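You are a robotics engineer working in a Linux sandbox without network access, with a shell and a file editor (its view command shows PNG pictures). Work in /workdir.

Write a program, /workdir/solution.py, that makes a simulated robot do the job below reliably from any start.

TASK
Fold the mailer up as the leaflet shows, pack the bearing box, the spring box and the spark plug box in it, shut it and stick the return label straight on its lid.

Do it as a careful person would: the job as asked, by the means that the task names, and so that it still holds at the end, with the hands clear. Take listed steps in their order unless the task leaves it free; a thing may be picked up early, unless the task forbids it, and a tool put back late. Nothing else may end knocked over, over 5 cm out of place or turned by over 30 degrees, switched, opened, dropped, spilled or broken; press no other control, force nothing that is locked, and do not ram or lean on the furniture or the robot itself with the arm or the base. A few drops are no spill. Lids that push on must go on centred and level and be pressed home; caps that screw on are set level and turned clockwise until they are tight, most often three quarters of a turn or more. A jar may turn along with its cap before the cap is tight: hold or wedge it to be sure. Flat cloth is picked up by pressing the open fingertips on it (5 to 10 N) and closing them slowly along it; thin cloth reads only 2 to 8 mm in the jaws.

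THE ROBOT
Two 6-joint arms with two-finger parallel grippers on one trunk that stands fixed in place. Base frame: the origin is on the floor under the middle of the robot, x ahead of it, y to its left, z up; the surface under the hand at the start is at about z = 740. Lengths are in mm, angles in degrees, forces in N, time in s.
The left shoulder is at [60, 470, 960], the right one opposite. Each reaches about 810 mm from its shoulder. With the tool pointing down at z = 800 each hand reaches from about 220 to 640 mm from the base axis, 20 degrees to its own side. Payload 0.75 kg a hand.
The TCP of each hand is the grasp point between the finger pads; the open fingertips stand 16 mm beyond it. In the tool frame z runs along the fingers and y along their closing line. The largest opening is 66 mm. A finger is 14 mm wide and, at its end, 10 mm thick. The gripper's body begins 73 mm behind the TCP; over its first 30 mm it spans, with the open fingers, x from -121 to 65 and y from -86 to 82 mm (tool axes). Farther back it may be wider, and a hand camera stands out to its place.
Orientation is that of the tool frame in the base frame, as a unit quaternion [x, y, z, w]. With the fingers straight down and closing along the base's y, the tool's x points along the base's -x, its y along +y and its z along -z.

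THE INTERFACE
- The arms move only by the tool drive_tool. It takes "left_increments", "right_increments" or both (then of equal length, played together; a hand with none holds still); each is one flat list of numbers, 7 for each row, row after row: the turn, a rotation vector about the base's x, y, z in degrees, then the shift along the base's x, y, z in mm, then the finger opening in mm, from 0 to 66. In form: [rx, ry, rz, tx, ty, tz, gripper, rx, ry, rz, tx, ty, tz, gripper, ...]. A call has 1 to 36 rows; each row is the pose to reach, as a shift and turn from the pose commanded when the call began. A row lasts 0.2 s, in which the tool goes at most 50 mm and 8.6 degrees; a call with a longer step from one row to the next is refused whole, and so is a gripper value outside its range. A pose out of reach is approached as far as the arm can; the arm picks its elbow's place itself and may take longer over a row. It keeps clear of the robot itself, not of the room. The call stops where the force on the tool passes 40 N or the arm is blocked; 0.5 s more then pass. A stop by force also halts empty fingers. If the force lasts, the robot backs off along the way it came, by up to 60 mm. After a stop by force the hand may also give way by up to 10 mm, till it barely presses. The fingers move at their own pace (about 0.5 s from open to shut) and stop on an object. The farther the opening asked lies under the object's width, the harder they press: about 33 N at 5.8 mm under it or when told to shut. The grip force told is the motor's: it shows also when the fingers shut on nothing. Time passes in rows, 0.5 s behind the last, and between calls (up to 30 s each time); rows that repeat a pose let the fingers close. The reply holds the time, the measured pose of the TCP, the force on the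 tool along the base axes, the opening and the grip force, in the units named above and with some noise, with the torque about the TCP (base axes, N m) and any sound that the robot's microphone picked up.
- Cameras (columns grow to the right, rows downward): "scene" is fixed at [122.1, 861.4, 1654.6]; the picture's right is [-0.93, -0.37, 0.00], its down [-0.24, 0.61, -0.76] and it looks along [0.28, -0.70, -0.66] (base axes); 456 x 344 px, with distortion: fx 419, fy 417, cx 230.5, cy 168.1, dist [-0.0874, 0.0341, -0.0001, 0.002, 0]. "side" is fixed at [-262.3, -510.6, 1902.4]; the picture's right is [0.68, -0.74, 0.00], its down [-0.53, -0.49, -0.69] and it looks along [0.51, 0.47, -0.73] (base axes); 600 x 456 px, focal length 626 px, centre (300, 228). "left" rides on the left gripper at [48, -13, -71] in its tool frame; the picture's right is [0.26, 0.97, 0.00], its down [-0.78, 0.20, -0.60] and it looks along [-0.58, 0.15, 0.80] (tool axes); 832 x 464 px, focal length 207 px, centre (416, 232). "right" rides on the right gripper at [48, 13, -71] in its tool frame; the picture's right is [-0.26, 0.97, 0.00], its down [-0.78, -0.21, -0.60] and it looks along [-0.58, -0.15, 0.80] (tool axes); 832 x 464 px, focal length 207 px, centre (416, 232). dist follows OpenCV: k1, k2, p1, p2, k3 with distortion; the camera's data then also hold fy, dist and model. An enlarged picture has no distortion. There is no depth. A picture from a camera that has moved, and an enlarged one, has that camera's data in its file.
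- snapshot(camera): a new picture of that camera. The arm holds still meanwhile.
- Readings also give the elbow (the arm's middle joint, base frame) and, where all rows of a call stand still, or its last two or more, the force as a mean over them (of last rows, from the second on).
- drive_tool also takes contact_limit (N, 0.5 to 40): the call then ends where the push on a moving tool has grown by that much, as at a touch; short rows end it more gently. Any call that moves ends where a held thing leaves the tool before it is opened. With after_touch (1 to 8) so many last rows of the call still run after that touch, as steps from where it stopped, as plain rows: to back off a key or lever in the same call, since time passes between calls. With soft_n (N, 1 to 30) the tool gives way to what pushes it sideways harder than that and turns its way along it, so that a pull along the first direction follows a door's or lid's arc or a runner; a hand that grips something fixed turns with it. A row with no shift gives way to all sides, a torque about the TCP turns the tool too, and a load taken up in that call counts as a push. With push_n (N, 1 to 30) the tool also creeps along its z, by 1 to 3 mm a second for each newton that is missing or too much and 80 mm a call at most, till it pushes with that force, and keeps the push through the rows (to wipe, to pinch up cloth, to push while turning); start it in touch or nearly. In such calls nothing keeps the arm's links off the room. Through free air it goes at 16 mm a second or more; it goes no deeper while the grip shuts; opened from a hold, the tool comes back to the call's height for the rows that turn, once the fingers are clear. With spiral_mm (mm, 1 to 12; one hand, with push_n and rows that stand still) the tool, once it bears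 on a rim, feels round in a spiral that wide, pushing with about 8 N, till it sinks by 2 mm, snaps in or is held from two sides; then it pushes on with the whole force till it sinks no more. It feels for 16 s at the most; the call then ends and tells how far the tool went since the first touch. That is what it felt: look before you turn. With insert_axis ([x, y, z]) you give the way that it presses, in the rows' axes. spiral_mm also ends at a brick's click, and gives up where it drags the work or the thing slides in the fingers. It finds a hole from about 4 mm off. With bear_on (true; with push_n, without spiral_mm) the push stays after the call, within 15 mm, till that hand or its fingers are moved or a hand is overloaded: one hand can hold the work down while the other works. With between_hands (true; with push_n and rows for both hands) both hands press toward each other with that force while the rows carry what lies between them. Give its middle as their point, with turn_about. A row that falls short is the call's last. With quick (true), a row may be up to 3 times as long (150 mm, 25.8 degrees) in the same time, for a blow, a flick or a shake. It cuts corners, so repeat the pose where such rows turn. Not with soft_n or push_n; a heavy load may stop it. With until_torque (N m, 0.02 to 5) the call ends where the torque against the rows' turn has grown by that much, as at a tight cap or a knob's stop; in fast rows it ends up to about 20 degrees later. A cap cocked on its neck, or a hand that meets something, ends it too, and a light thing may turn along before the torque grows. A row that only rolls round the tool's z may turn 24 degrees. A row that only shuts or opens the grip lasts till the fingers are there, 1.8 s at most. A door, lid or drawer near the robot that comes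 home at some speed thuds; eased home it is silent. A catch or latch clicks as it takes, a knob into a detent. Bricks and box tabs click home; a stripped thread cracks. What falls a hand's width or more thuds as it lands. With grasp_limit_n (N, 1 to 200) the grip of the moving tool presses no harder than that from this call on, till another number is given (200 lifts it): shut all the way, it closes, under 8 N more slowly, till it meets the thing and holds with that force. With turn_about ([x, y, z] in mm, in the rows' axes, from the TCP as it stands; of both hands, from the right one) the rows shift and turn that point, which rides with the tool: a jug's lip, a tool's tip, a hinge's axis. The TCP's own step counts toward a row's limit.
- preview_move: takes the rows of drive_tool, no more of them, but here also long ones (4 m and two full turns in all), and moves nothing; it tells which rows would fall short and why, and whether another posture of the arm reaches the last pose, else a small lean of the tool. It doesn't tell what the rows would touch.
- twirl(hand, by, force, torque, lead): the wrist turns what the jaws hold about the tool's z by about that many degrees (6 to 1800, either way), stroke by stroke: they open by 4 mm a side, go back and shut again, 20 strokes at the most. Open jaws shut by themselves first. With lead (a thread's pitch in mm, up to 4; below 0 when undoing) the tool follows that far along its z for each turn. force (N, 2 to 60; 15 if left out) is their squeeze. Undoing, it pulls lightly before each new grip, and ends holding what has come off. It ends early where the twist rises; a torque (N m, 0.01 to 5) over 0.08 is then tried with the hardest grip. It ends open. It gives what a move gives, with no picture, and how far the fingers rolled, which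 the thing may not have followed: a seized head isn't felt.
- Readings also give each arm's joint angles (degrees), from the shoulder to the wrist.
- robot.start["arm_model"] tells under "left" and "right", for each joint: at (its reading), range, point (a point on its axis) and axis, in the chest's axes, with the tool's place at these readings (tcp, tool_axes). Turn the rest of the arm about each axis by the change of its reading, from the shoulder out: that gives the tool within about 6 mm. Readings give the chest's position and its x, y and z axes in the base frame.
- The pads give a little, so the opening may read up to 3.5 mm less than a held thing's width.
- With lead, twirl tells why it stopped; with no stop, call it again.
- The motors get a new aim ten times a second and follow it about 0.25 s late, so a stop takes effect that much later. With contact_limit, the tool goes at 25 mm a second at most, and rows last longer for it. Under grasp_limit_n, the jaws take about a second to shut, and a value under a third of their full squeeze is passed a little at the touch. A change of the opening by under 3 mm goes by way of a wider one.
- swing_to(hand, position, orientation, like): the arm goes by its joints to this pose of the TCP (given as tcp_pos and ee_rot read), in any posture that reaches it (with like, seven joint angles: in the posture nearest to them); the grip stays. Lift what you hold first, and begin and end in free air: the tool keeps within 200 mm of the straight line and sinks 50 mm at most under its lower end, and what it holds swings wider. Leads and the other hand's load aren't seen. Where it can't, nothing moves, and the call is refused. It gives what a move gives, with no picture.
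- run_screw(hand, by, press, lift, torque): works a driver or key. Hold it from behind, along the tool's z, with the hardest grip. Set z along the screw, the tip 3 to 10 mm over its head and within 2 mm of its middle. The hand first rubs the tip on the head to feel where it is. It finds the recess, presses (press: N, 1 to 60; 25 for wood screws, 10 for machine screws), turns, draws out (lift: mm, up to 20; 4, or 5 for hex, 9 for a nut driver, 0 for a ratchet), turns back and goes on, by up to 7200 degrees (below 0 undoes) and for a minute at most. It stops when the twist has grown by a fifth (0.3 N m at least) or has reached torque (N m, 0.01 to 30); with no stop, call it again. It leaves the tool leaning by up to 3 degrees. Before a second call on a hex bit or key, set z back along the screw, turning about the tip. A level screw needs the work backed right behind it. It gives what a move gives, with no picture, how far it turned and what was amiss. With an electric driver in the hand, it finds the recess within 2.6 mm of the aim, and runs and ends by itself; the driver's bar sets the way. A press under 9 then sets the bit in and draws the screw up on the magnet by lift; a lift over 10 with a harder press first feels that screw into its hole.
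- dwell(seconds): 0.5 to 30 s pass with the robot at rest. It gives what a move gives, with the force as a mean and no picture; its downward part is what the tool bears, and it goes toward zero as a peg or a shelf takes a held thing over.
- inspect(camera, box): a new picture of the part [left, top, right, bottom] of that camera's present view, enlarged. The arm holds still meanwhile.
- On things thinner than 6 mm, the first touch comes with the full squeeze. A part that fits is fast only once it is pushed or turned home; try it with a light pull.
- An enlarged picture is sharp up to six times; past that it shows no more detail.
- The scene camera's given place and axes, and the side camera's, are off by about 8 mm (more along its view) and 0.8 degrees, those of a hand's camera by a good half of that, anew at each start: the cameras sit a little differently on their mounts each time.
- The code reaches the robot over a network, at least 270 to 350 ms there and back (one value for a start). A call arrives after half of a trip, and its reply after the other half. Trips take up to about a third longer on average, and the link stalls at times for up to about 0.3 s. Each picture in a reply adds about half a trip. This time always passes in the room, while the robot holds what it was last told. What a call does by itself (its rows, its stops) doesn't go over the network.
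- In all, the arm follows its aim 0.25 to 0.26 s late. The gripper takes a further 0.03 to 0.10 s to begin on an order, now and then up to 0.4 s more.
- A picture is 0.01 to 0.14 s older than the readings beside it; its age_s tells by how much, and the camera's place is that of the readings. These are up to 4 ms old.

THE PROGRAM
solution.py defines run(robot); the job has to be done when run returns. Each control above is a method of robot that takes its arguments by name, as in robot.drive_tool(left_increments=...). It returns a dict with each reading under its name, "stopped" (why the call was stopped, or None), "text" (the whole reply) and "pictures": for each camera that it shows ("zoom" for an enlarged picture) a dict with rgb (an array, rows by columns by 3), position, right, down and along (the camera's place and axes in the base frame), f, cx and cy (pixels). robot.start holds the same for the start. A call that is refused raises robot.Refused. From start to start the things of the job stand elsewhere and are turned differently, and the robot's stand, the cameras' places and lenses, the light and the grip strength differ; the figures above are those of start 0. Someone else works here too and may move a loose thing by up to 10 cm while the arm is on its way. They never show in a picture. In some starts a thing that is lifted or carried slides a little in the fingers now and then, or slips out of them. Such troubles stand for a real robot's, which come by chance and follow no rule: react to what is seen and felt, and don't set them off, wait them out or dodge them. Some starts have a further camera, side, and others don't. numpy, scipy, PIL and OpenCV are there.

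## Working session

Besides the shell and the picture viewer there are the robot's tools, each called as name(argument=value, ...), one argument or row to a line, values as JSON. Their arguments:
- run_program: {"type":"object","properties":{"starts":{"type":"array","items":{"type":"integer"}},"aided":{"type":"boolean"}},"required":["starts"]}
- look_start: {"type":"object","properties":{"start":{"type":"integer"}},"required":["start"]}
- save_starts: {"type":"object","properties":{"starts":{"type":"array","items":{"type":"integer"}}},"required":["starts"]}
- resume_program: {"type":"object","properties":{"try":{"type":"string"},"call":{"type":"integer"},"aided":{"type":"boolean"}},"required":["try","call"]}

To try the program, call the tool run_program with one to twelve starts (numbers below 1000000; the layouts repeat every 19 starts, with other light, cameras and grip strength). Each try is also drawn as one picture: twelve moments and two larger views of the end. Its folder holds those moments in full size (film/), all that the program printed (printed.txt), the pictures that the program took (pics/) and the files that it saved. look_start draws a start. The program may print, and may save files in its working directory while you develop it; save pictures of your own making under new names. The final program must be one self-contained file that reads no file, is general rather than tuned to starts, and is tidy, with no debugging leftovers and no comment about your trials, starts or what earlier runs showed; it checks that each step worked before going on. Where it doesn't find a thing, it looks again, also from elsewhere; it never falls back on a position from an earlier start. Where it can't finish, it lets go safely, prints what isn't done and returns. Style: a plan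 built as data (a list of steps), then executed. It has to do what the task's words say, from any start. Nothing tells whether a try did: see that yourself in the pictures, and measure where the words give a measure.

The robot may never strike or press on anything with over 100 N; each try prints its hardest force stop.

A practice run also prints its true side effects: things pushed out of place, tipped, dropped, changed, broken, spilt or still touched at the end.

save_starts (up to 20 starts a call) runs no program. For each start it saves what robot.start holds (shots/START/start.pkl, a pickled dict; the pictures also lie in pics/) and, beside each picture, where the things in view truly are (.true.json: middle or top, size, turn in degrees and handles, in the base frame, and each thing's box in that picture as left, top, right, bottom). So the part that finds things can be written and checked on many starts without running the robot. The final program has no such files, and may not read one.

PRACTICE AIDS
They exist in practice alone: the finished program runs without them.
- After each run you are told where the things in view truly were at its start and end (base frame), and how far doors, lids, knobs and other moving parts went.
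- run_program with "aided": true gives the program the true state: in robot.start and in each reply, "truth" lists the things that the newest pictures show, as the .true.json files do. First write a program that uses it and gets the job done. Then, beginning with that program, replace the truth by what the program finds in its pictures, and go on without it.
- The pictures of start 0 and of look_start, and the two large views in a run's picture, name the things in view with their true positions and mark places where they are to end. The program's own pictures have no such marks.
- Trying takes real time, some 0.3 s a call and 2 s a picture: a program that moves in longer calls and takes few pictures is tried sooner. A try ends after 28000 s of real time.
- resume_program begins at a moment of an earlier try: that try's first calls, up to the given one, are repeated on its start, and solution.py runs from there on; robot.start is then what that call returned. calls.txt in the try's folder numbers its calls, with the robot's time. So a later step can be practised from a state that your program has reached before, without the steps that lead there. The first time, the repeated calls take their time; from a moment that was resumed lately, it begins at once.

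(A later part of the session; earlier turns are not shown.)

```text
truly, parts that move: mailer right outer wall turns from 90 (shut) to 0 (open) degrees: -0 at the start, -0 to 90.5 on the way, 89.6 at the end; mailer right wall top turns from 90 (shut) to 0 (open) degrees: 0 at the start, -0.2 to 96.3 on the way, 90 at the end; mailer right front ear turns from 90 (shut) to 0 (open) degrees: -0 at the start, -24 to 152.3 on the way, 89.5 at the end; mailer right inner wall turns from 90 (shut) to 0 (open) degrees: 0 at the start, 0 to 106.3 on the way, 89.4 at the end; mailer right back ear turns from 90 (shut) to 0 (open) degrees: 0 at the start, -16.5 to 153.2 on the way, 89.5 at the end; mailer front wall turns from 90 (shut) to 0 (open) degrees: -0 at the start, -0 to 146.7 on the way, 89 at the end; mailer back wall turns from 90 (shut) to 0 (open) degrees: -0 at the start, -0 to 143.6 on the way, 91.2 at the end; mailer right lid wing turns from 90 (shut) to 0 (open) degrees: 0 at the start, 0 to 167.5 on the way, 100.2 at the end
154 s, move the bearing box out of the way: stopped in row 5 (left hand): the held thing left the tool; the commanded pose is now the measured one
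296 s, move the spark plug box out of the way: stopped in row 6 (left hand): the force on the tool passed its limit at 47 N (the readings are from after the stop); the commanded pose is now the measured one
302 s, move the spark plug box out of the way: the spark plug box is not between the jaws
The mailer is folded, packed, shut and labelled.

start 148: the program ran to its end; ended at 1947 s after 626 calls; force stops 0; side effects: none; picture: runs/085_start148/film.png
truly, at the start (base frame, mm): mailer middle [443.0, -13.0, 741.0], turned 72.0 degrees; bearing box middle [290.0, 376.0, 749.0], turned 149.0 degrees; mailer inside top [439.0, -11.0, 743.0], turned 72.0 degrees; spring box middle [511.0, 294.0, 749.0], turned -65.0 degrees; spark plug box middle [377.0, 242.0, 751.0], turned 160.0 degrees; return label middle [596.0, -289.0, 815.0], turned -100.0 degrees; mailer right lid wing middle [313.0, 152.0, 741.0], turned to 0.0 degrees (shut 90.0, open 0.0); mailer right back ear middle [400.0, 133.0, 741.0], turned to 0.0 degrees (shut 90.0, open 0.0); mailer right inner wall middle [507.0, 181.0, 741.0], turned to 0.0 degrees (shut 90.0, open 0.0); mailer right wall top middle [496.0, 149.0, 741.0], turned to 0.0 degrees (shut 90.0, open 0.0); mailer right outer wall middle [485.0, 115.0, 741.0], turned to -0.0 degrees (shut 90.0, open 0.0); mailer left lid wing middle [241.0, -67.0, 741.0], turned to 0.0 degrees (shut 90.0, open 0.0); mailer lid middle [277.0, 42.0, 741.0], turned to -0.0 degrees (shut 90.0, open 0.0); mailer left back ear middle [321.0, -104.0, 741.0], turned to 0.0 degrees (shut 90.0, open 0.0); mailer back wall middle [359.0, 15.0, 741.0], turned to -0.0 degrees (shut 90.0, open 0.0); mailer tuck flap middle [199.0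, 68.0, 741.0], turned to -0.0 degrees (shut 90.0, open 0.0)
truly, at the end (base frame, mm): mailer middle [356.0, 20.0, 741.0], turned -88.0 degrees; bearing box middle [360.0, 66.0, 752.0], turned 3.0 degrees; mailer inside top [360.0, 21.0, 743.0], turned -88.0 degrees; spring box middle [362.0, -23.0, 752.0], turned 2.0 degrees; spark plug box middle [361.0, 17.0, 754.0], turned -177.0 degrees; return label middle [356.0, -3.0, 804.0], turned -86.0 degrees; mailer left wall top middle [352.0, 121.0, 804.0], turned to 90.6 degrees (shut 90.0, open 0.0); label feeder middle [638.0, -297.0, 777.0], turned -100.0 degrees; mailer left back ear middle [383.0, 122.0, 771.0], turned to 89.5 degrees (shut 90.0, open 0.0); mailer left outer wall middle [352.0, 124.0, 773.0], turned to 89.6 degrees (shut 90.0, open 0.0); mailer left lid wing middle [353.0, 112.0, 779.0], turned to 91.6 degrees (shut 90.0, open 0.0); mailer left inner wall middle [352.0, 117.0, 773.0], turned to 88.7 degrees (shut 90.0, open 0.0); mailer right wall top middle [359.0, -80.0, 805.0], turned to 88.7 degrees (shut 90.0, open 0.0); mailer left front ear middle [320.0, 119.0, 772.0], turned to 89.5 degrees (shut 90.0, open 0.0); mailer right back ear middle [390.0, -78.0, 771.0], turned to 89.5 degrees (shut 90.0, open 0.0); mailer right outer wall middle [360.0, -83.0, 773.0], turned to 89.6 degrees (shut 90.0, open 0.0)
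truly, parts that move: mailer right lid wing turns from 90 (shut) to 0 (open) degrees: 0 at the start, -0.1 to 161.1 on the way, 94.6 at the end; mailer right back ear turns from 90 (shut) to 0 (open) degrees: 0 at the start, -32.4 to 149.5 on the way, 89.5 at the end; mailer right inner wall turns from 90 (shut) to 0 (open) degrees: 0 at the start, 0 to 100.1 on the way, 90.6 at the end; mailer right wall top turns from 90 (shut) to 0 (open) degrees: 0 at the start, -0.2 to 99.7 on the way, 88.7 at the end; mailer right outer wall turns from 90 (shut) to 0 (open) degrees: -0 at the start, -0 to 90.4 on the way, 89.6 at the end; mailer left lid wing turns from 90 (shut) to 0 (open) degrees: 0 at the start, -0.1 to 153.4 on the way, 91.6 at the end; mailer lid turns from 90 (shut) to 0 (open) degrees: -0 at the start, -3.6 to 91.4 on the way, 91.2 at the end; mailer left back ear turns from 90 (shut) to 0 (open) degrees: 0 at the start, -32.4 to 151.3 on the way, 89.5 at the end
The mailer is folded, packed, shut and labelled.

start 149: the program ran to its end; ended at 1973 s after 619 calls; force stops 0; side effects: none; picture: runs/085_start149/film.png
truly, at the start (base frame, mm): mailer middle [350.0, -137.0, 741.0], turned -94.0 degrees; bearing box middle [463.0, 213.0, 749.0], turned 100.0 degrees; mailer inside top [354.0, -137.0, 743.0], turned -94.0 degrees; spring box middle [658.0, 266.0, 749.0], turned 122.0 degrees; spark plug box middle [309.0, 340.0, 751.0], turned -133.0 degrees; return label middle [480.0, -356.0, 815.0], turned -91.0 degrees; mailer left inner wall middle [363.0, 67.0, 741.0], turned to 0.0 degrees (shut 90.0, open 0.0); mailer front wall middle [262.0, -131.0, 741.0], turned to 0.0 degrees (shut 90.0, open 0.0);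 mailer left wall top middle [361.0, 33.0, 741.0], turned to 0.0 degrees (shut 90.0, open 0.0); mailer back wall middle [438.0, -143.0, 741.0], turned to -0.0 degrees (shut 90.0, open 0.0); mailer right outer wall middle [341.0, -272.0, 741.0], turned to -0.0 degrees (shut 90.0, open 0.0); mailer right front ear middle [255.0, -256.0, 741.0], turned to -0.0 degrees (shut 90.0, open 0.0); mailer left outer wall middle [358.0, -2.0, 741.0], turned to -0.0 degrees (shut 90.0, open 0.0); mailer left front ear middle [271.0, -7.0, 741.0], turned to -0.0 degrees (shut 90.0, open 0.0); mailer right back ear middle [428.0, -267.0, 741.0], turned to 0.0 degrees (shut 90.0, open 0.0); mailer right wall top middle [339.0, -306.0, 741.0], turned to 0.0 degrees (shut 90.0, open 0.0)
truly, at the end (base frame, mm): mailer middle [364.0, 19.0, 741.0], turned -90.0 degrees; bearing box middle [367.0, 65.0, 752.0], turned 180.0 degrees; mailer inside top [368.0, 19.0, 743.0], turned -90.0 degrees; spring box middle [369.0, -28.0, 752.0], turned -180.0 degrees; spark plug box middle [371.0, 13.0, 754.0], turned 0.0 degrees; return label middle [365.0, -2.0, 804.0], turned -90.0 degrees; label feeder middle [523.0, -357.0, 777.0], turned -91.0 degrees; mailer left wall top middle [364.0, 119.0, 804.0], turned to 91.2 degrees (shut 90.0, open 0.0); mailer left back ear middle [395.0, 119.0, 771.0], turned to 89.5 degrees (shut 90.0, open 0.0); mailer left outer wall middle [364.0, 123.0, 773.0], turned to 89.6 degrees (shut 90.0, open 0.0); mailer right wall top middle [364.0, -81.0, 805.0], turned to 87.9 degrees (shut 90.0, open 0.0); mailer left lid wing middle [365.0, 109.0, 779.0], turned to 95.1 degrees (shut 90.0, open 0.0); mailer left inner wall middle [364.0, 116.0, 773.0], turned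 to 88.2 degrees (shut 90.0, open 0.0); mailer left front ear middle [332.0, 119.0, 772.0], turned to 89.5 degrees (shut 90.0, open 0.0); mailer right back ear middle [395.0, -81.0, 771.0], turned to 89.5 degrees (shut 90.0, open 0.0); mailer right outer wall middle [364.0, -84.0, 773.0], turned to 89.6 degrees (shut 90.0, open 0.0)
truly, parts that move: mailer left inner wall turns from 90 (shut) to 0 (open) degrees: 0 at the start, -0.4 to 99.7 on the way, 88.2 at the end; mailer front wall turns from 90 (shut) to 0 (open) degrees: 0 at the start, 0 to 147.3 on the way, 89.1 at the end; mailer left wall top turns from 90 (shut) to 0 (open) degrees: 0 at the start, -0.4 to 99.6 on the way, 91.2 at the end; mailer back wall turns from 90 (shut) to 0 (open) degrees: -0 at the start, -0 to 149.4 on the way, 91.2 at the end; mailer right outer wall turns from 90 (shut) to 0 (open) degrees: -0 at the start, -0 to 90.4 on the way, 89.6 at the end; mailer right front ear turns from 90 (shut) to 0 (open) degrees: -0 at the start, -25.9 to 152.4 on the way, 89.5 at the end; mailer left outer wall turns from 90 (shut) to 0 (open) degrees: -0 at the start, -0 to 90.5 on the way, 89.6 at the end; mailer left front ear turns from 90 (shut) to 0 (open) degrees: -0 at the start, -25.9 to 152 on the way, 89.5 at the end
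The mailer is folded, packed, shut and labelled.

start 150: the program ran to its end; ended at 1842 s after 594 calls; force stops 0; side effects: none; picture: runs/085_start150/film.png
truly, at the start (base frame, mm): mailer middle [353.0, 50.0, 741.0], turned -76.0 degrees; bearing box middle [294.0, 352.0, 749.0], turned 91.0 degrees; mailer inside top [356.0, 51.0, 743.0], turned -76.0 degrees; spring box middle [507.0, 366.0, 749.0], turned 135.0 degrees; spark plug box middle [387.0, 300.0, 751.0], turned -41.0 degrees; return label middle [576.0, -278.0, 815.0], turned -108.0 degrees; mailer right outer wall middle [385.0, -81.0, 741.0], turned to -0.0 degrees (shut 90.0, open 0.0); mailer right front ear middle [299.0, -92.0, 741.0], turned to -0.0 degrees (shut 90.0, open 0.0); mailer right wall top middle [393.0, -114.0, 741.0], turned to 0.0 degrees (shut 90.0, open 0.0); mailer right inner wall middle [402.0, -148.0, 741.0], turned to 0.0 degrees (shut 90.0, open 0.0); mailer front wall middle [267.0, 29.0, 741.0], turned to 0.0 degrees (shut 90.0, open 0.0); mailer right back ear middle [467.0, -50.0, 741.0], turned to 0.0 degrees (shut 90.0, open 0.0); mailer back wall middle [438.0, 72.0, 741.0], turned to -0.0 degrees (shut 90.0, open 0.0); mailer right lid wing middle [550.0, -19.0, 741.0], turned to 0.0 degrees (shut 90.0, open 0.0); mailer left back ear middle [407.0, 193.0, 741.0], turned to 0.0 degrees (shut 90.0, open 0.0); mailer left lid wing middle [494.0, 204.0, 741.0], turned to 0.0 degrees (shut 90.0, open 0.0)
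truly, at the end (base frame, mm): mailer middle [353.0, 16.0, 741.0], turned -92.0 degrees; bearing box middle [359.0, 61.0, 752.0], turned -3.0 degrees; mailer inside top [357.0, 16.0, 743.0], turned -92.0 degrees; spring box middle [355.0, -27.0, 752.0], turned 178.0 degrees; spark plug box middle [358.0, 13.0, 754.0], turned 178.0 degrees; return label middle [354.0, -9.0, 804.0], turned -90.0 degrees; label feeder middle [617.0, -291.0, 777.0], turned -108.0 degrees; mailer left wall top middle [357.0, 117.0, 805.0], turned to 86.4 degrees (shut 90.0, open 0.0); mailer left back ear middle [387.0, 116.0, 771.0], turned to 89.5 degrees (shut 90.0, open 0.0); mailer left outer wall middle [357.0, 120.0, 773.0], turned to 89.6 degrees (shut 90.0, open 0.0); mailer left lid wing middle [357.0, 108.0, 779.0], turned to 90.6 degrees (shut 90.0, open 0.0); mailer right wall top middle [350.0, -84.0, 805.0], turned to 89.6 degrees (shut 90.0, open 0.0); mailer left inner wall middle [356.0, 113.0, 774.0], turned to 93.0 degrees (shut 90.0, open 0.0); mailer left front ear middle [325.0, 118.0, 772.0], turned to 89.5 degrees (shut 90.0, open 0.0); mailer right back ear middle [381.0, -85.0, 771.0], turned to 89.5 degrees (shut 90.0, open 0.0); mailer right outer wall middle [350.0, -87.0, 773.0], turned to 89.6 degrees (shut 90.0, open 0.0)
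truly, parts that move: mailer right outer wall turns from 90 (shut) to 0 (open) degrees: -0 at the start, -0 to 90.4 on the way, 89.6 at the end; mailer right front ear turns from 90 (shut) to 0 (open) degrees: -0 at the start, -27.1 to 153.1 on the way, 89.6 at the end; mailer right wall top turns from 90 (shut) to 0 (open) degrees: 0 at the start, -0.3 to 99.8 on the way, 89.6 at the end; mailer right inner wall turns from 90 (shut) to 0 (open) degrees: 0 at the start, 0 to 99.3 on the way, 89.7 at the end; mailer front wall turns from 90 (shut) to 0 (open) degrees: 0 at the start, 0 to 147.7 on the way, 89.1 at the end; mailer right back ear turns from 90 (shut) to 0 (open) degrees: 0 at the start, -31.7 to 150.8 on the way, 89.5 at the end; mailer back wall turns from 90 (shut) to 0 (open) degrees: -0 at the start, -0 to 149 on the way, 91.2 at the end; mailer right lid wing turns from 90 (shut) to 0 (open) degrees: 0 at the start, 0 to 162.3 on the way, 94.4 at the end
The mailer is folded, packed, shut and labelled.

start 151: the program ran to its end; ended at 1942 s after 635 calls; force stops 0; side effects: none; picture: runs/085_start151/film.png
truly, at the start (base frame, mm): mailer middle [283.0, -32.0, 741.0], turned -73.0 degrees; bearing box middle [305.0, 370.0, 749.0], turned -114.0 degrees; mailer inside top [287.0, -31.0, 743.0], turned -73.0 degrees; spring box middle [391.0, 259.0, 749.0], turned -121.0 degrees; spark plug box middle [497.0, 241.0, 751.0], turned 178.0 degrees; return label middle [314.0, -453.0, 815.0], turned -83.0 degrees; mailer back wall middle [368.0, -6.0, 741.0], turned to -0.0 degrees (shut 90.0, open 0.0); mailer right back ear middle [403.0, -126.0, 741.0], turned to 0.0 degrees (shut 90.0, open 0.0); mailer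 right outer wall middle [323.0, -161.0, 741.0], turned to -0.0 degrees (shut 90.0, open 0.0); mailer lid middle [450.0, 19.0, 741.0], turned to -0.0 degrees (shut 90.0, open 0.0); mailer right wall top middle [333.0, -194.0, 741.0], turned to 0.0 degrees (shut 90.0, open 0.0); mailer right lid wing middle [484.0, -91.0, 741.0], turned to 0.0 degrees (shut 90.0, open 0.0); mailer front wall middle [200.0, -58.0, 741.0], turned to 0.0 degrees (shut 90.0, open 0.0); mailer right front ear middle [237.0, -177.0, 741.0], turned to -0.0 degrees (shut 90.0, open 0.0); mailer right inner wall middle [343.0, -227.0, 741.0], turned to 0.0 degrees (shut 90.0, open 0.0); mailer left back ear middle [330.0, 113.0, 741.0], turned to 0.0 degrees (shut 90.0, open 0.0)
truly, at the end (base frame, mm): mailer middle [357.0, 22.0, 741.0], turned -92.0 degrees; bearing box middle [361.0, 67.0, 752.0], turned -1.0 degrees; mailer inside top [361.0, 22.0, 743.0], turned -92.0 degrees; spring box middle [360.0, -26.0, 752.0], turned -3.0 degrees; spark plug box middle [364.0, 16.0, 754.0], turned -2.0 degrees; return label middle [356.0, 2.0, 804.0], turned -92.0 degrees; label feeder middle [357.0, -448.0, 777.0], turned -83.0 degrees; mailer left wall top middle [361.0, 123.0, 804.0], turned to 90.7 degrees (shut 90.0, open 0.0); mailer left back ear middle [391.0, 121.0, 771.0], turned to 89.5 degrees (shut 90.0, open 0.0); mailer left outer wall middle [361.0, 126.0, 773.0], turned to 89.6 degrees (shut 90.0, open 0.0); mailer left lid wing middle [361.0, 113.0, 779.0], turned to 94.2 degrees (shut 90.0, open 0.0); mailer left inner wall middle [360.0, 119.0, 773.0], turned to 88.7 degrees (shut 90.0, open 0.0); mailer right wall top middle [354.0, -78.0, 805.0], turned to 90.3 degrees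 (shut 90.0, open 0.0); mailer left front ear middle [329.0, 123.0, 772.0], turned to 89.5 degrees (shut 90.0, open 0.0); mailer right outer wall middle [354.0, -81.0, 773.0], turned to 89.6 degrees (shut 90.0, open 0.0); mailer right lid wing middle [355.0, -67.0, 779.0], turned to 95.8 degrees (shut 90.0, open 0.0)
truly, parts that move: mailer back wall turns from 90 (shut) to 0 (open) degrees: -0 at the start, -0 to 148.6 on the way, 91.2 at the end; mailer right back ear turns from 90 (shut) to 0 (open) degrees: 0 at the start, -29.9 to 149.3 on the way, 89.5 at the end; mailer right outer wall turns from 90 (shut) to 0 (open) degrees: -0 at the start, -0 to 90.4 on the way, 89.6 at the end; mailer lid turns from 90 (shut) to 0 (open) degrees: -0 at the start, -3.8 to 91.2 on the way, 91.2 at the end; mailer right wall top turns from 90 (shut) to 0 (open) degrees: 0 at the start, -0.3 to 99.8 on the way, 90.3 at the end; mailer right lid wing turns from 90 (shut) to 0 (open) degrees: 0 at the start, 0 to 162.1 on the way, 95.8 at the end; mailer front wall turns from 90 (shut) to 0 (open) degrees: 0 at the start, 0 to 146.6 on the way, 89 at the end; mailer right front ear turns from 90 (shut) to 0 (open) degrees: -0 at the start, -23.7 to 152.3 on the way, 89.5 at the end
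The mailer is folded, packed, shut and labelled.

start 152: the program ran to its end; ended at 1958 s after 626 calls; force stops 1, the hardest at 40 N; side effects: none; picture: runs/085_start152/film.png
truly, at the start (base frame, mm): mailer middle [374.0, -22.0, 741.0], turned -84.0 degrees; bearing box middle [595.0, 393.0, 749.0], turned -48.0 degrees; mailer inside top [378.0, -21.0, 743.0], turned -84.0 degrees; spring box middle [423.0, 280.0, 749.0], turned 48.0 degrees; spark plug box middle [605.0, 232.0, 751.0], turned 101.0 degrees; return label middle [554.0, -312.0, 815.0], turned -120.0 degrees; mailer left inner wall middle [354.0, 182.0, 741.0], turned to 0.0 degrees (shut 90.0, open 0.0); mailer front wall middle [287.0, -30.0, 741.0], turned to 0.0 degrees (shut 90.0, open 0.0); mailer left wall top middle [357.0, 147.0, 741.0], turned to 0.0 degrees (shut 90.0, open 0.0); mailer right outer wall middle [388.0, -156.0, 741.0], turned to -0.0 degrees (shut 90.0, open 0.0); mailer right front ear middle [300.0, -155.0, 741.0], turned to -0.0 degrees (shut 90.0, open 0.0); mailer right wall top middle [391.0, -191.0, 741.0], turned to 0.0 degrees (shut 90.0, open 0.0); mailer back wall middle [462.0, -13.0, 741.0], turned to -0.0 degrees (shut 90.0, open 0.0); mailer left outer wall middle [361.0, 113.0, 741.0], turned to -0.0 degrees (shut 90.0, open 0.0); mailer right back ear middle [473.0, -137.0, 741.0], turned to 0.0 degrees (shut 90.0, open 0.0); mailer right inner wall middle [394.0, -225.0, 741.0], turned to 0.0 degrees (shut 90.0, open 0.0)
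truly, at the end (base frame, mm): mailer middle [366.0, 18.0, 741.0], turned -90.0 degrees; bearing box middle [369.0, 61.0, 752.0], turned -1.0 degrees; mailer inside top [370.0, 18.0, 743.0], turned -90.0 degrees; spring box middle [370.0, -30.0, 752.0], turned 179.0 degrees; return label middle [366.0, -6.0, 804.0], turned -90.0 degrees; label feeder middle [591.0, -333.0, 777.0], turned -120.0 degrees; mailer left wall top middle [366.0, 118.0, 804.0], turned to 91.1 degrees (shut 90.0, open 0.0); mailer left back ear middle [397.0, 118.0, 771.0], turned to 89.5 degrees (shut 90.0, open 0.0); mailer left outer wall middle [366.0, 121.0, 773.0], turned to 89.6 degrees (shut 90.0, open 0.0); mailer right wall top middle [366.0, -82.0, 805.0], turned to 89.1 degrees (shut 90.0, open 0.0); mailer left lid wing middle [367.0, 108.0, 779.0], turned to 93.9 degrees (shut 90.0, open 0.0); mailer left inner wall middle [366.0, 114.0, 773.0], turned to 88.2 degrees (shut 90.0, open 0.0); mailer left front ear middle [334.0, 118.0, 772.0], turned to 89.5 degrees (shut 90.0, open 0.0); mailer right back ear middle [397.0, -82.0, 771.0], turned to 89.5 degrees (shut 90.0, open 0.0); mailer right outer wall middle [366.0, -86.0, 773.0], turned to 89.6 degrees (shut 90.0, open 0.0); mailer right lid wing middle [367.0, -72.0, 779.0], turned to 95.7 degrees (shut 90.0, open 0.0)
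truly, parts that move: mailer left inner wall turns from 90 (shut) to 0 (open) degrees: 0 at the start, 0 to 100 on the way, 88.2 at the end; mailer front wall turns from 90 (shut) to 0 (open) degrees: 0 at the start, 0 to 147.8 on the way, 89 at the end; mailer left wall top turns from 90 (shut) to 0 (open) degrees: 0 at the start, -0.1 to 99.5 on the way, 91.1 at the end; mailer right outer wall turns from 90 (shut) to 0 (open) degrees: -0 at the start, -0 to 90.4 on the way, 89.6 at the end; mailer right front ear turns from 90 (shut) to 0 (open) degrees: -0 at the start, -27.4 to 152.3 on the way, 89.5 at the end; mailer right wall top turns from 90 (shut) to 0 (open) degrees: 0 at the start, -0.3 to 99.8 on the way, 89.1 at the end; mailer back wall turns from 90 (shut) to 0 (open) degrees: -0 at the start, -0 to 149.3 on the way, 91.2 at the end; mailer left outer wall turns from 90 (shut) to 0 (open) degrees: -0 at the start, -0 to 90.5 on the way, 89.6 at the end
1778 s, stick the label on: stopped in row 2 (left hand): the force on the tool passed its limit at 40 N (the readings are from after the stop); the commanded pose is now the measured one
The mailer is folded, packed, shut and labelled.

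start 153: the program ran to its end; ended at 1914 s after 628 calls; force stops 0; side effects: none; picture: runs/085_start153/film.png
truly, at the start (base frame, mm): mailer middle [310.0, 23.0, 741.0], turned -80.0 degrees; bearing box middle [428.0, 273.0, 749.0], turned -46.0 degrees; mailer inside top [314.0, 23.0, 743.0], turned -80.0 degrees; spring box middle [554.0, 358.0, 749.0], turned 2.0 degrees; spark plug box middle [565.0, 243.0, 751.0], turned 173.0 degrees; return label middle [598.0, -316.0, 815.0], turned -78.0 degrees; mailer right outer wall middle [332.0, -110.0, 741.0], turned to -0.0 degrees (shut 90.0, open 0.0); mailer right wall top middle [338.0, -145.0, 741.0], turned to 0.0 degrees (shut 90.0, open 0.0); mailer right back ear middle [416.0, -86.0, 741.0], turned to 0.0 degrees (shut 90.0, open 0.0); mailer right inner wall middle [344.0, -179.0, 741.0], turned to 0.0 degrees (shut 90.0, open 0.0); mailer right front ear middle [245.0, -115.0, 741.0], turned to -0.0 degrees (shut 90.0, open 0.0); mailer back wall middle [397.0, 37.0, 741.0], turned to -0.0 degrees (shut 90.0, open 0.0); mailer front wall middle [223.0, 8.0, 741.0], turned to 0.0 degrees (shut 90.0, open 0.0); mailer right lid wing middle [501.0, -62.0, 741.0], turned to 0.0 degrees (shut 90.0, open 0.0); mailer left back ear middle [375.0, 160.0, 741.0], turned to 0.0 degrees (shut 90.0, open 0.0); mailer left inner wall middle [276.0, 224.0, 741.0], turned to 0.0 degrees (shut 90.0, open 0.0)
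truly, at the end (base frame, mm): mailer middle [359.0, 21.0, 741.0], turned -89.0 degrees; bearing box middle [362.0, 69.0, 752.0], turned 0.0 degrees; mailer inside top [363.0, 22.0, 743.0], turned -89.0 degrees; spring box middle [366.0, -25.0, 752.0], turned 1.0 degrees; spark plug box middle [365.0, 19.0, 754.0], turned 1.0 degrees; return label middle [361.0, 2.0, 804.0], turned -90.0 degrees; mailer left wall top middle [357.0, 122.0, 804.0], turned to 90.9 degrees (shut 90.0, open 0.0); label feeder middle [640.0, -307.0, 777.0], turned -78.0 degrees; mailer left back ear middle [388.0, 122.0, 771.0], turned to 89.5 degrees (shut 90.0, open 0.0); mailer left outer wall middle [357.0, 125.0, 773.0], turned to 89.6 degrees (shut 90.0, open 0.0); mailer left lid wing middle [358.0, 112.0, 779.0], turned to 93.4 degrees (shut 90.0, open 0.0); mailer right wall top middle [361.0, -79.0, 805.0], turned to 89.9 degrees (shut 90.0, open 0.0); mailer left inner wall middle [357.0, 118.0, 773.0], turned to 88.5 degrees (shut 90.0, open 0.0); mailer left front ear middle [325.0, 121.0, 772.0], turned to 89.5 degrees (shut 90.0, open 0.0); mailer right back ear middle [392.0, -78.0, 771.0], turned to 89.5 degrees (shut 90.0, open 0.0); mailer right outer wall middle [361.0, -82.0, 773.0], turned to 89.6 degrees (shut 90.0, open 0.0)
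truly, parts that move: mailer right outer wall turns from 90 (shut) to 0 (open) degrees: -0 at the start, -0 to 90.4 on the way, 89.6 at the end; mailer right wall top turns from 90 (shut) to 0 (open) degrees: 0 at the start, -0.2 to 99.6 on the way, 89.9 at the end; mailer right back ear turns from 90 (shut) to 0 (open) degrees: 0 at the start, -30 to 149.4 on the way, 89.5 at the end; mailer right inner wall turns from 90 (shut) to 0 (open) degrees: 0 at the start, 0 to 99.8 on the way, 89.4 at the end; mailer right front ear turns from 90 (shut) to 0 (open) degrees: -0 at the start, -23.2 to 152.5 on the way, 89.5 at the end; mailer back wall turns from 90 (shut) to 0 (open) degrees: -0 at the start, -0 to 148.7 on the way, 91.2 at the end; mailer front wall turns from 90 (shut) to 0 (open) degrees: 0 at the start, 0 to 146.4 on the way, 89.2 at the end; mailer right lid wing turns from 90 (shut) to 0 (open) degrees: 0 at the start, 0 to 162.9 on the way, 97.5 at the end
The mailer is folded, packed, shut and labelled.

start 154: the program ran to its end; ended at 1880 s after 603 calls; force stops 0; side effects: none; picture: runs/085_start154/film.png
truly, at the start (base frame, mm): mailer middle [342.0, -66.0, 741.0], turned -107.0 degrees; bearing box middle [541.0, 364.0, 749.0], turned -149.0 degrees; mailer inside top [346.0, -67.0, 743.0], turned -107.0 degrees; spring box middle [575.0, 188.0, 749.0], turned -44.0 degrees; spark plug box middle [460.0, 235.0, 751.0], turned 104.0 degrees; return label middle [635.0, -400.0, 815.0], turned -129.0 degrees; mailer right outer wall middle [303.0, -195.0, 741.0], turned to -0.0 degrees (shut 90.0, open 0.0); mailer left inner wall middle [400.0, 130.0, 741.0], turned to 0.0 degrees (shut 90.0, open 0.0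); mailer right wall top middle [293.0, -229.0, 741.0], turned to 0.0 degrees (shut 90.0, open 0.0); mailer right back ear middle [389.0, -210.0, 741.0], turned to 0.0 degrees (shut 90.0, open 0.0); mailer right front ear middle [223.0, -161.0, 741.0], turned to -0.0 degrees (shut 90.0, open 0.0); mailer right inner wall middle [284.0, -261.0, 741.0], turned to 0.0 degrees (shut 90.0, open 0.0); mailer back wall middle [426.0, -91.0, 741.0], turned to -0.0 degrees (shut 90.0, open 0.0); mailer left wall top middle [390.0, 97.0, 741.0], turned to 0.0 degrees (shut 90.0, open 0.0); mailer front wall middle [258.0, -41.0, 741.0], turned to 0.0 degrees (shut 90.0, open 0.0); mailer left outer wall middle [380.0, 64.0, 741.0], turned to -0.0 degrees (shut 90.0, open 0.0)
truly, at the end (base frame, mm): mailer middle [356.0, 23.0, 741.0], turned -93.0 degrees; bearing box middle [361.0, 62.0, 752.0], turned -94.0 degrees; mailer inside top [360.0, 23.0, 743.0], turned -93.0 degrees; spring box middle [361.0, -25.0, 752.0], turned 177.0 degrees; spark plug box middle [359.0, 15.0, 754.0], turned -4.0 degrees; return label middle [357.0, 2.0, 804.0], turned -93.0 degrees; mailer left wall top middle [361.0, 123.0, 805.0], turned to 89.2 degrees (shut 90.0, open 0.0); mailer left back ear middle [393.0, 121.0, 772.0], turned to 89.5 degrees (shut 90.0, open 0.0); mailer left outer wall middle [361.0, 126.0, 773.0], turned to 89.6 degrees (shut 90.0, open 0.0); mailer left lid wing middle [363.0, 113.0, 779.0], turned to 94.5 degrees (shut 90.0, open 0.0); mailer left inner wall middle [361.0, 119.0, 774.0], turned to 90.2 degrees (shut 90.0, open 0.0); mailer right wall top middle [351.0, -77.0, 804.0], turned to 91.4 degrees (shut 90.0, open 0.0); mailer left front ear middle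 [330.0, 124.0, 771.0], turned to 89.5 degrees (shut 90.0, open 0.0); label feeder middle [669.0, -427.0, 777.0], turned -129.0 degrees; mailer right outer wall middle [351.0, -80.0, 773.0], turned to 89.6 degrees (shut 90.0, open 0.0); mailer right inner wall middle [351.0, -73.0, 773.0], turned to 87.9 degrees (shut 90.0, open 0.0)
truly, parts that move: mailer right outer wall turns from 90 (shut) to 0 (open) degrees: -0 at the start, -0 to 90.5 on the way, 89.6 at the end; mailer left inner wall turns from 90 (shut) to 0 (open) degrees: 0 at the start, 0 to 99.9 on the way, 90.2 at the end; mailer right wall top turns from 90 (shut) to 0 (open) degrees: 0 at the start, -0.2 to 98.1 on the way, 91.4 at the end; mailer right back ear turns from 90 (shut) to 0 (open) degrees: 0 at the start, -18.2 to 151.8 on the way, 89.5 at the end; mailer right front ear turns from 90 (shut) to 0 (open) degrees: -0 at the start, -27.8 to 152.5 on the way, 89.5 at the end; mailer right inner wall turns from 90 (shut) to 0 (open) degrees: 0 at the start, 0 to 99.9 on the way, 87.9 at the end; mailer back wall turns from 90 (shut) to 0 (open) degrees: -0 at the start, -0 to 144.2 on the way, 89.8 at the end; mailer left wall top turns from 90 (shut) to 0 (open) degrees: 0 at the start, -0.1 to 94.9 on the way, 89.2 at the end
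The mailer is folded, packed, shut and labelled.

start 155: the program ran to its end; ended at 1977 s after 640 calls; force stops 0; side effects: none; picture: runs/085_start155/film.png
truly, at the start (base frame, mm): mailer middle [281.0, 66.0, 741.0], turned -81.0 degrees; bearing box middle [438.0, 456.0, 749.0], turned -156.0 degrees; mailer inside top [285.0, 66.0, 743.0], turned -81.0 degrees; spring box middle [596.0, 275.0, 749.0], turned 117.0 degrees; spark plug box middle [418.0, 329.0, 751.0], turned -141.0 degrees; return label middle [402.0, -305.0, 815.0], turned -61.0 degrees; mailer right outer wall middle [302.0, -68.0, 741.0], turned to -0.0 degrees (shut 90.0, open 0.0); mailer right wall top middle [307.0, -102.0, 741.0], turned to 0.0 degrees (shut 90.0, open 0.0); mailer left inner wall middle [250.0, 268.0, 741.0], turned to 0.0 degrees (shut 90.0, open 0.0); mailer right front ear middle [214.0, -71.0, 741.0], turned to -0.0 degrees (shut 90.0, open 0.0); mailer right inner wall middle [312.0, -136.0, 741.0], turned to 0.0 degrees (shut 90.0, open 0.0); mailer left back ear middle [347.0, 203.0, 741.0], turned to 0.0 degrees (shut 90.0, open 0.0); mailer right back ear middle [386.0, -44.0, 741.0], turned to 0.0 degrees (shut 90.0, open 0.0); mailer left lid wing middle [436.0, 206.0, 741.0], turned to 0.0 degrees (shut 90.0, open 0.0); mailer left wall top middle [255.0, 234.0, 741.0], turned to 0.0 degrees (shut 90.0, open 0.0); mailer front wall middle [194.0, 52.0, 741.0], turned to -0.0 degrees (shut 90.0, open 0.0)
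truly, at the end (base frame, mm): mailer middle [357.0, 67.0, 741.0], turned -90.0 degrees; bearing box middle [361.0, 112.0, 752.0], turned 179.0 degrees; mailer inside top [361.0, 67.0, 743.0], turned -90.0 degrees; spring box middle [359.0, 21.0, 752.0], turned 179.0 degrees; spark plug box middle [362.0, 63.0, 754.0], turned 180.0 degrees; return label middle [354.0, 46.0, 804.0], turned -91.0 degrees; label feeder middle [440.0, -285.0, 777.0], turned -61.0 degrees; mailer left wall top middle [358.0, 168.0, 804.0], turned to 91.4 degrees (shut 90.0, open 0.0); mailer left back ear middle [390.0, 167.0, 772.0], turned to 89.5 degrees (shut 90.0, open 0.0); mailer left outer wall middle [358.0, 171.0, 773.0], turned to 89.6 degrees (shut 90.0, open 0.0); mailer left lid wing middle [360.0, 158.0, 779.0], turned to 93.5 degrees (shut 90.0, open 0.0); mailer left inner wall middle [358.0, 164.0, 773.0], turned to 87.9 degrees (shut 90.0, open 0.0); mailer left front ear middle [327.0, 168.0, 771.0], turned to 89.5 degrees (shut 90.0, open 0.0); mailer lid middle [359.0, 67.0, 802.0], turned to 92.4 degrees (shut 90.0, open 0.0); mailer back wall middle [414.0, 67.0, 773.0], turned to 90.0 degrees (shut 90.0, open 0.0); mailer right wall top middle [357.0, -33.0, 805.0], turned to 89.5 degrees (shut 90.0, open 0.0)
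truly, parts that move: mailer right outer wall turns from 90 (shut) to 0 (open) degrees: -0 at the start, -0 to 90.4 on the way, 89.6 at the end; mailer right wall top turns from 90 (shut) to 0 (open) degrees: 0 at the start, -0.2 to 99.5 on the way, 89.5 at the end; mailer left inner wall turns from 90 (shut) to 0 (open) degrees: 0 at the start, 0 to 100.8 on the way, 87.9 at the end; mailer right front ear turns from 90 (shut) to 0 (open) degrees: -0 at the start, -22.5 to 151.8 on the way, 89.5 at the end; mailer right inner wall turns from 90 (shut) to 0 (open) degrees: 0 at the start, 0 to 100 on the way, 89.9 at the end; mailer left back ear turns from 90 (shut) to 0 (open) degrees: 0 at the start, -20.3 to 153.3 on the way, 89.5 at the end; mailer right back ear turns from 90 (shut) to 0 (open) degrees: 0 at the start, -20.3 to 145.9 on the way, 89.5 at the end; mailer left lid wing turns from 90 (shut) to 0 (open) degrees: 0 at the start, 0 to 156.6 on the way, 93.5 at the end
384 s, lift the front edge: it does not stay
The mailer is folded, packed, shut and labelled.

start 163: the program ran to its end; ended at 1939 s after 629 calls; force stops 0; side effects: none; picture: runs/085_start163/film.png
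truly, at the start (base frame, mm): mailer middle [246.0, -76.0, 741.0], turned -119.0 degrees; bearing box middle [331.0, 279.0, 749.0], turned 108.0 degrees; mailer inside top [249.0, -78.0, 743.0], turned -119.0 degrees; spring box middle [352.0, 372.0, 749.0], turned -70.0 degrees; spark plug box middle [444.0, 228.0, 751.0], turned 161.0 degrees; return label middle [454.0, -435.0, 815.0], turned -50.0 degrees; mailer back wall middle [323.0, -119.0, 741.0], turned to -0.0 degrees (shut 90.0, open 0.0); mailer left inner wall middle [346.0, 102.0, 741.0], turned to 0.0 degrees (shut 90.0, open 0.0); mailer left back ear middle [383.0, -9.0, 741.0], turned to 0.0 degrees (shut 90.0, open 0.0); mailer left outer wall middle [312.0, 42.0, 741.0], turned to -0.0 degrees (shut 90.0, open 0.0); mailer front wall middle [169.0, -33.0, 741.0], turned to 0.0 degrees (shut 90.0, open 0.0); mailer left wall top middle [329.0, 73.0, 741.0], turned to 0.0 degrees (shut 90.0, open 0.0); mailer lid middle [398.0, -161.0, 741.0], turned to -0.0 degrees (shut 90.0, open 0.0); mailer left front ear middle [231.0, 76.0, 741.0], turned to -0.0 degrees (shut 90.0, open 0.0); mailer right back ear middle [260.0, -227.0, 741.0], turned to 0.0 degrees (shut 90.0, open 0.0); mailer right outer wall middle [180.0, -193.0, 741.0], turned to -0.0 degrees (shut 90.0, open 0.0)
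truly, at the end (base frame, mm): mailer middle [365.0, 19.0, 741.0], turned -90.0 degrees; bearing box middle [370.0, 64.0, 752.0], turned 0.0 degrees; mailer inside top [369.0, 19.0, 743.0], turned -90.0 degrees; spring box middle [373.0, -26.0, 752.0], turned 0.0 degrees; return label middle [363.0, -3.0, 804.0], turned -90.0 degrees; label feeder middle [487.0, -407.0, 777.0], turned -50.0 degrees; mailer left wall top middle [364.0, 120.0, 805.0], turned to 90.1 degrees (shut 90.0, open 0.0); mailer left back ear middle [395.0, 120.0, 771.0], turned to 89.5 degrees (shut 90.0, open 0.0); mailer right wall top middle [366.0, -81.0, 805.0], turned to 88.6 degrees (shut 90.0, open 0.0); mailer left outer wall middle [364.0, 123.0, 773.0], turned to 89.6 degrees (shut 90.0, open 0.0); mailer left lid wing middle [366.0, 110.0, 779.0], turned to 93.8 degrees (shut 90.0, open 0.0); mailer left inner wall middle [364.0, 116.0, 774.0], turned to 89.3 degrees (shut 90.0, open 0.0); mailer left front ear middle [333.0, 119.0, 772.0], turned to 89.5 degrees (shut 90.0, open 0.0); mailer right back ear middle [397.0, -81.0, 771.0], turned to 89.5 degrees (shut 90.0, open 0.0); mailer right outer wall middle [366.0, -84.0, 773.0], turned to 89.6 degrees (shut 90.0, open 0.0); mailer right inner wall middle [366.0, -77.0, 774.0], turned to 90.8 degrees (shut 90.0, open 0.0)
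truly, parts that move: mailer back wall turns from 90 (shut) to 0 (open) degrees: -0 at the start, -0 to 147.9 on the way, 90.6 at the end; mailer left inner wall turns from 90 (shut) to 0 (open) degrees: 0 at the start, 0 to 98.6 on the way, 89.3 at the end; mailer left back ear turns from 90 (shut) to 0 (open) degrees: 0 at the start, -27.8 to 155.5 on the way, 89.5 at the end; mailer left outer wall turns from 90 (shut) to 0 (open) degrees: -0 at the start, -0 to 90.5 on the way, 89.6 at the end; mailer front wall turns from 90 (shut) to 0 (open) degrees: 0 at the start, 0 to 144.8 on the way, 89.8 at the end; mailer left wall top turns from 90 (shut) to 0 (open) degrees: 0 at the start, -0.2 to 98.2 on the way, 90.1 at the end; mailer lid turns from 90 (shut) to 0 (open) degrees: -0 at the start, -3.9 to 92.5 on the way, 91.8 at the end; mailer left front ear turns from 90 (shut) to 0 (open) degrees: -0 at the start, -18.8 to 152.5 on the way, 89.5 at the end
The mailer is folded, packed, shut and labelled.
```

```bash
cd /workdir; cat w/ends.py; python3 w/ends.py 085; for k in 146 152; do echo == $k; grep -n -B6 -A3 "passed its limit\|stopped" runs/085_start$k/calls.txt | cut -c1-220 | head -30; done; ls runs/085_start152; tail -5 runs/085_start152/calls.txt | cut -c1-300
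```

```text
import cv2,glob,sys,numpy as np
ims=[]
for d in sorted(glob.glob(f'/workdir/runs/{sys.argv[1]}_*'),key=lambda d:int(d.split('start')[1])):
    P=sorted(glob.glob(d+'/pics/*.png'),key=lambda f:int(f.split('/')[-1].split('_')[0]))
    top=cv2.imread(P[-1])[130:330,316:516]; R=[p for p in P if 'right' in p][-1]; side=cv2.imread(R)[60:260,316:516]
    im=cv2.resize(np.hstack([top,side]),None,fx=1.3,fy=1.3,interpolation=cv2.INTER_CUBIC); cv2.putText(im,d.split('start')[1],(4,20),0,.7,(0,255,0),2); ims.append(im)
while len(ims)%3: ims.append(ims[0]*0)
cv2.imwrite('/tmp/a.png',np.vstack([np.hstack(ims[i:i+3]) for i in range(0,len(ims),3)]))
== 146
== 152
calls.txt
film
film.png
pics
printed.txt
solution.py
622 1949.3 s drive_tool
623 1950.7 s dwell
624 1951.0 s snapshot
625 1951.7 s snapshot
626 1957.3 s drive_tool
```

View /tmp/a.png

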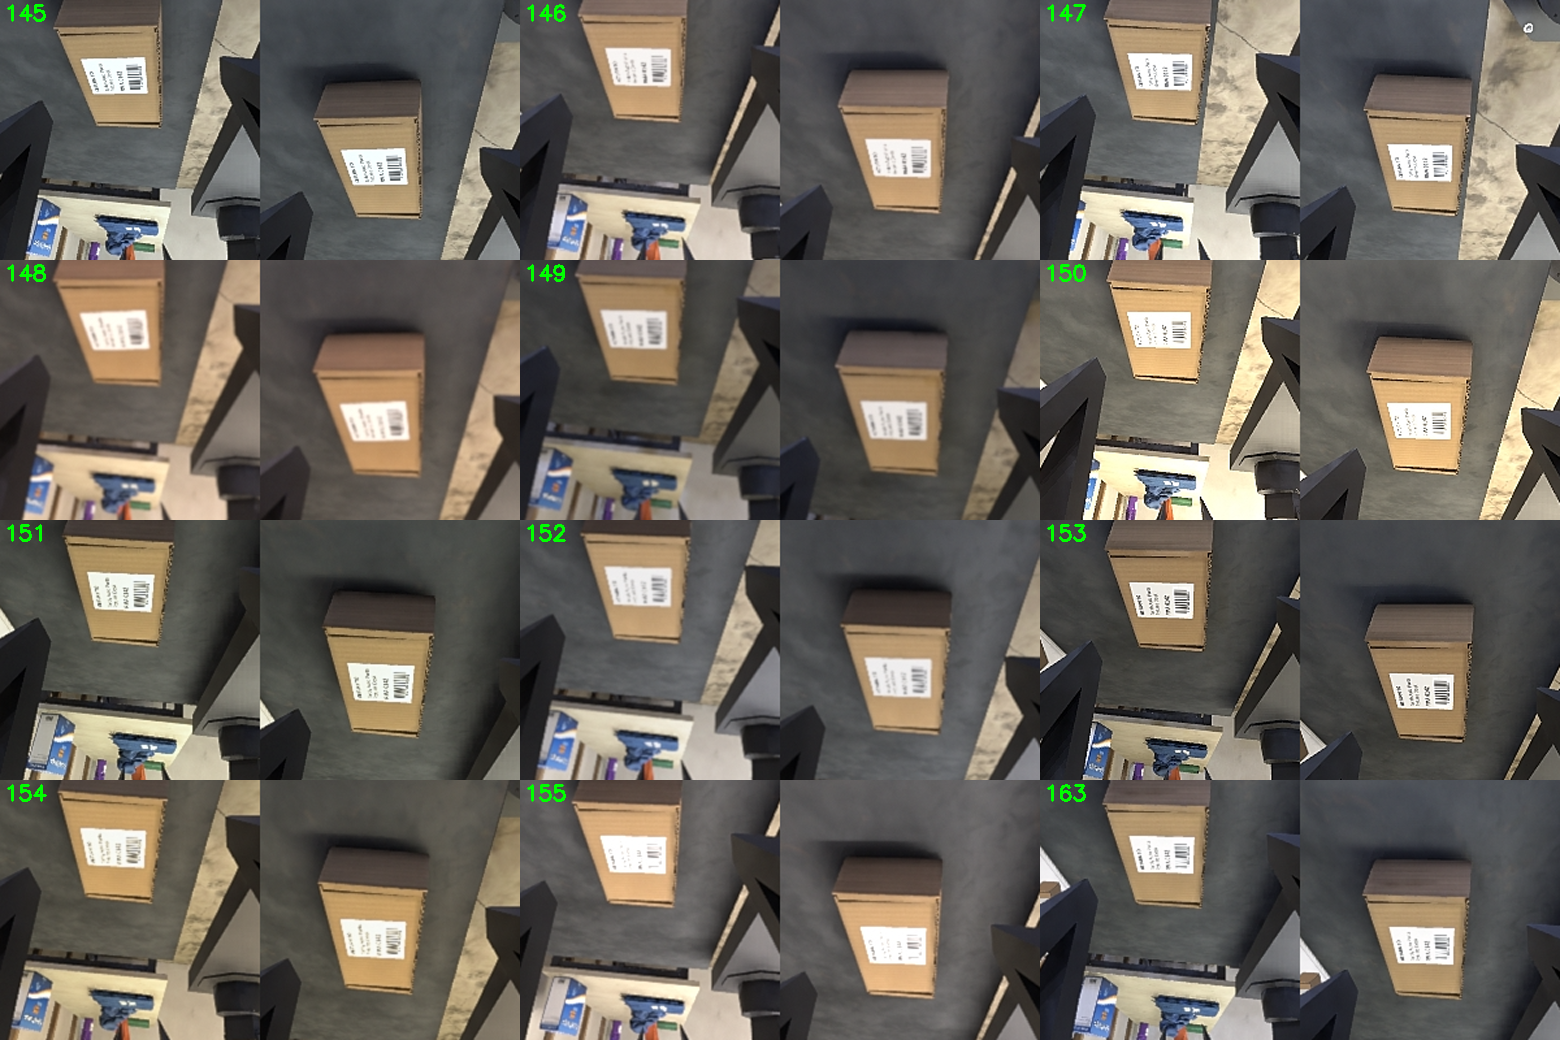

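```bash
cd /workdir; awk '$2>1660 && $2<1800' runs/085_start146/calls.txt | tr '\n' ';'; echo; echo; awk '$2>1700 && $2<1850' runs/085_start152/calls.txt | tr '\n' ';'; echo; cat w/pp.py; python3 w/pp.py 085_start146 3 0.6 1690 1800; cp /tmp/a.png /tmp/b.png; python3 w/pp.py 085_start152 3 0.6 1740 1840
```

```text
537 1662.3 s drive_tool;538 1663.6 s dwell;539 1663.9 s snapshot;540 1664.5 s snapshot;541 1670.4 s drive_tool;542 1671.9 s dwell;543 1672.2 s snapshot;544 1672.9 s snapshot;545 1681.7 s drive_tool;546 1683.0 s dwell;547 1683.3 s snapshot;548 1688.6 s drive_tool;549 1693.5 s drive_tool;550 1697.8 s drive_tool;551 1699.0 s drive_tool;552 1704.3 s drive_tool;553 1705.6 s dwell;554 1706.0 s snapshot;555 1708.4 s drive_tool;556 1709.6 s drive_tool;557 1710.9 s dwell;558 1711.2 s snapshot;559 1716.8 s drive_tool;560 1721.4 s drive_tool;561 1724.1 s drive_tool;562 1727.3 s drive_tool;563 1728.4 s drive_tool;564 1729.4 s swing_to;565 1730.5 s swing_to;566 1733.3 s drive_tool;567 1737.1 s drive_tool;568 1738.4 s dwell;569 1738.7 s snapshot;570 1743.3 s drive_tool;571 1744.6 s dwell;572 1744.9 s snapshot;573 1748.1 s drive_tool;574 1749.4 s drive_tool;575 1755.1 s drive_tool;576 1756.4 s dwell;577 1756.7 s snapshot;578 1762.4 s drive_tool;579 1767.2 s drive_tool;580 1768.5 s dwell;581 1768.8 s snapshot;582 1773.4 s drive_tool;583 1774.7 s dwell;584 1775.0 s snapshot;585 1780.1 s drive_tool;586 1781.4 s dwell;587 1781.7 s snapshot;588 1786.5 s drive_tool;589 1788.0 s dwell;590 1788.3 s snapshot;591 1791.1 s drive_tool;592 1792.3 s drive_tool;593 1797.8 s drive_tool;594 1799.1 s dwell;595 1799.4 s snapshot;

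546 1703.9 s drive_tool;547 1710.6 s drive_tool;548 1712.0 s dwell;549 1712.3 s snapshot;550 1713.0 s snapshot;551 1718.3 s drive_tool;552 1719.7 s dwell;553 1720.1 s snapshot;554 1720.7 s snapshot;555 1729.6 s drive_tool;556 1731.0 s dwell;557 1731.3 s snapshot;558 1740.2 s drive_tool;559 1745.2 s drive_tool;560 1749.5 s drive_tool;561 1750.7 s drive_tool;562 1756.4 s drive_tool;563 1757.8 s dwell;564 1758.2 s snapshot;565 1763.8 s drive_tool;566 1768.3 s drive_tool;567 1771.0 s drive_tool;568 1774.3 s drive_tool;569 1775.6 s drive_tool;570 1776.7 s swing_to;571 1777.8 s swing_to;572 1780.8 s drive_tool;573 1784.8 s drive_tool;574 1786.2 s dwell;575 1786.6 s snapshot;576 1791.5 s drive_tool;577 1792.9 s dwell;578 1793.2 s snapshot;579 1796.8 s drive_tool;580 1798.1 s drive_tool;581 1803.5 s drive_tool;582 1804.9 s dwell;583 1805.3 s snapshot;584 1807.8 s drive_tool;585 1809.2 s drive_tool;586 1810.6 s dwell;587 1811.0 s snapshot;588 1816.8 s drive_tool;589 1821.4 s drive_tool;590 1824.2 s drive_tool;591 1827.5 s drive_tool;592 1832.7 s drive_tool;593 1835.2 s drive_tool;594 1839.9 s drive_tool;595 1844.5 s drive_tool;596 1845.9 s dwell;597 1846.4 s snapshot;
# pp.py run cols scale t0 t1 : program's own pictures between two times
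import cv2,glob,sys,numpy as np
run,cols,sc,t0,t1=sys.argv[1],int(sys.argv[2]),*map(float,sys.argv[3:6]); ims=[]
T=[float(l.split()[1]) for l in open(f'/workdir/runs/{run}/calls.txt') if 'snapshot' in l]
P=sorted(glob.glob(f'/workdir/runs/{run}/pics/*.png'),key=lambda f:int(f.split('/')[-1].split('_')[0]))[-len(T):]
for t,f in zip(T,P):
    if t0<=t<=t1:
        im=cv2.resize(cv2.imread(f)[0:400,176:656],None,fx=sc,fy=sc,interpolation=cv2.INTER_CUBIC); cv2.putText(im,f"{t:.0f}s "+f.split('/')[-1][:-4],(4,20),0,.6,(0,255,0),2); ims.append(im)
while len(ims)%cols: ims.append(ims[0]*0)
cv2.imwrite('/tmp/a.png',np.vstack([np.hstack(ims[i:i+cols]) for i in range(0,len(ims),cols)]))
```

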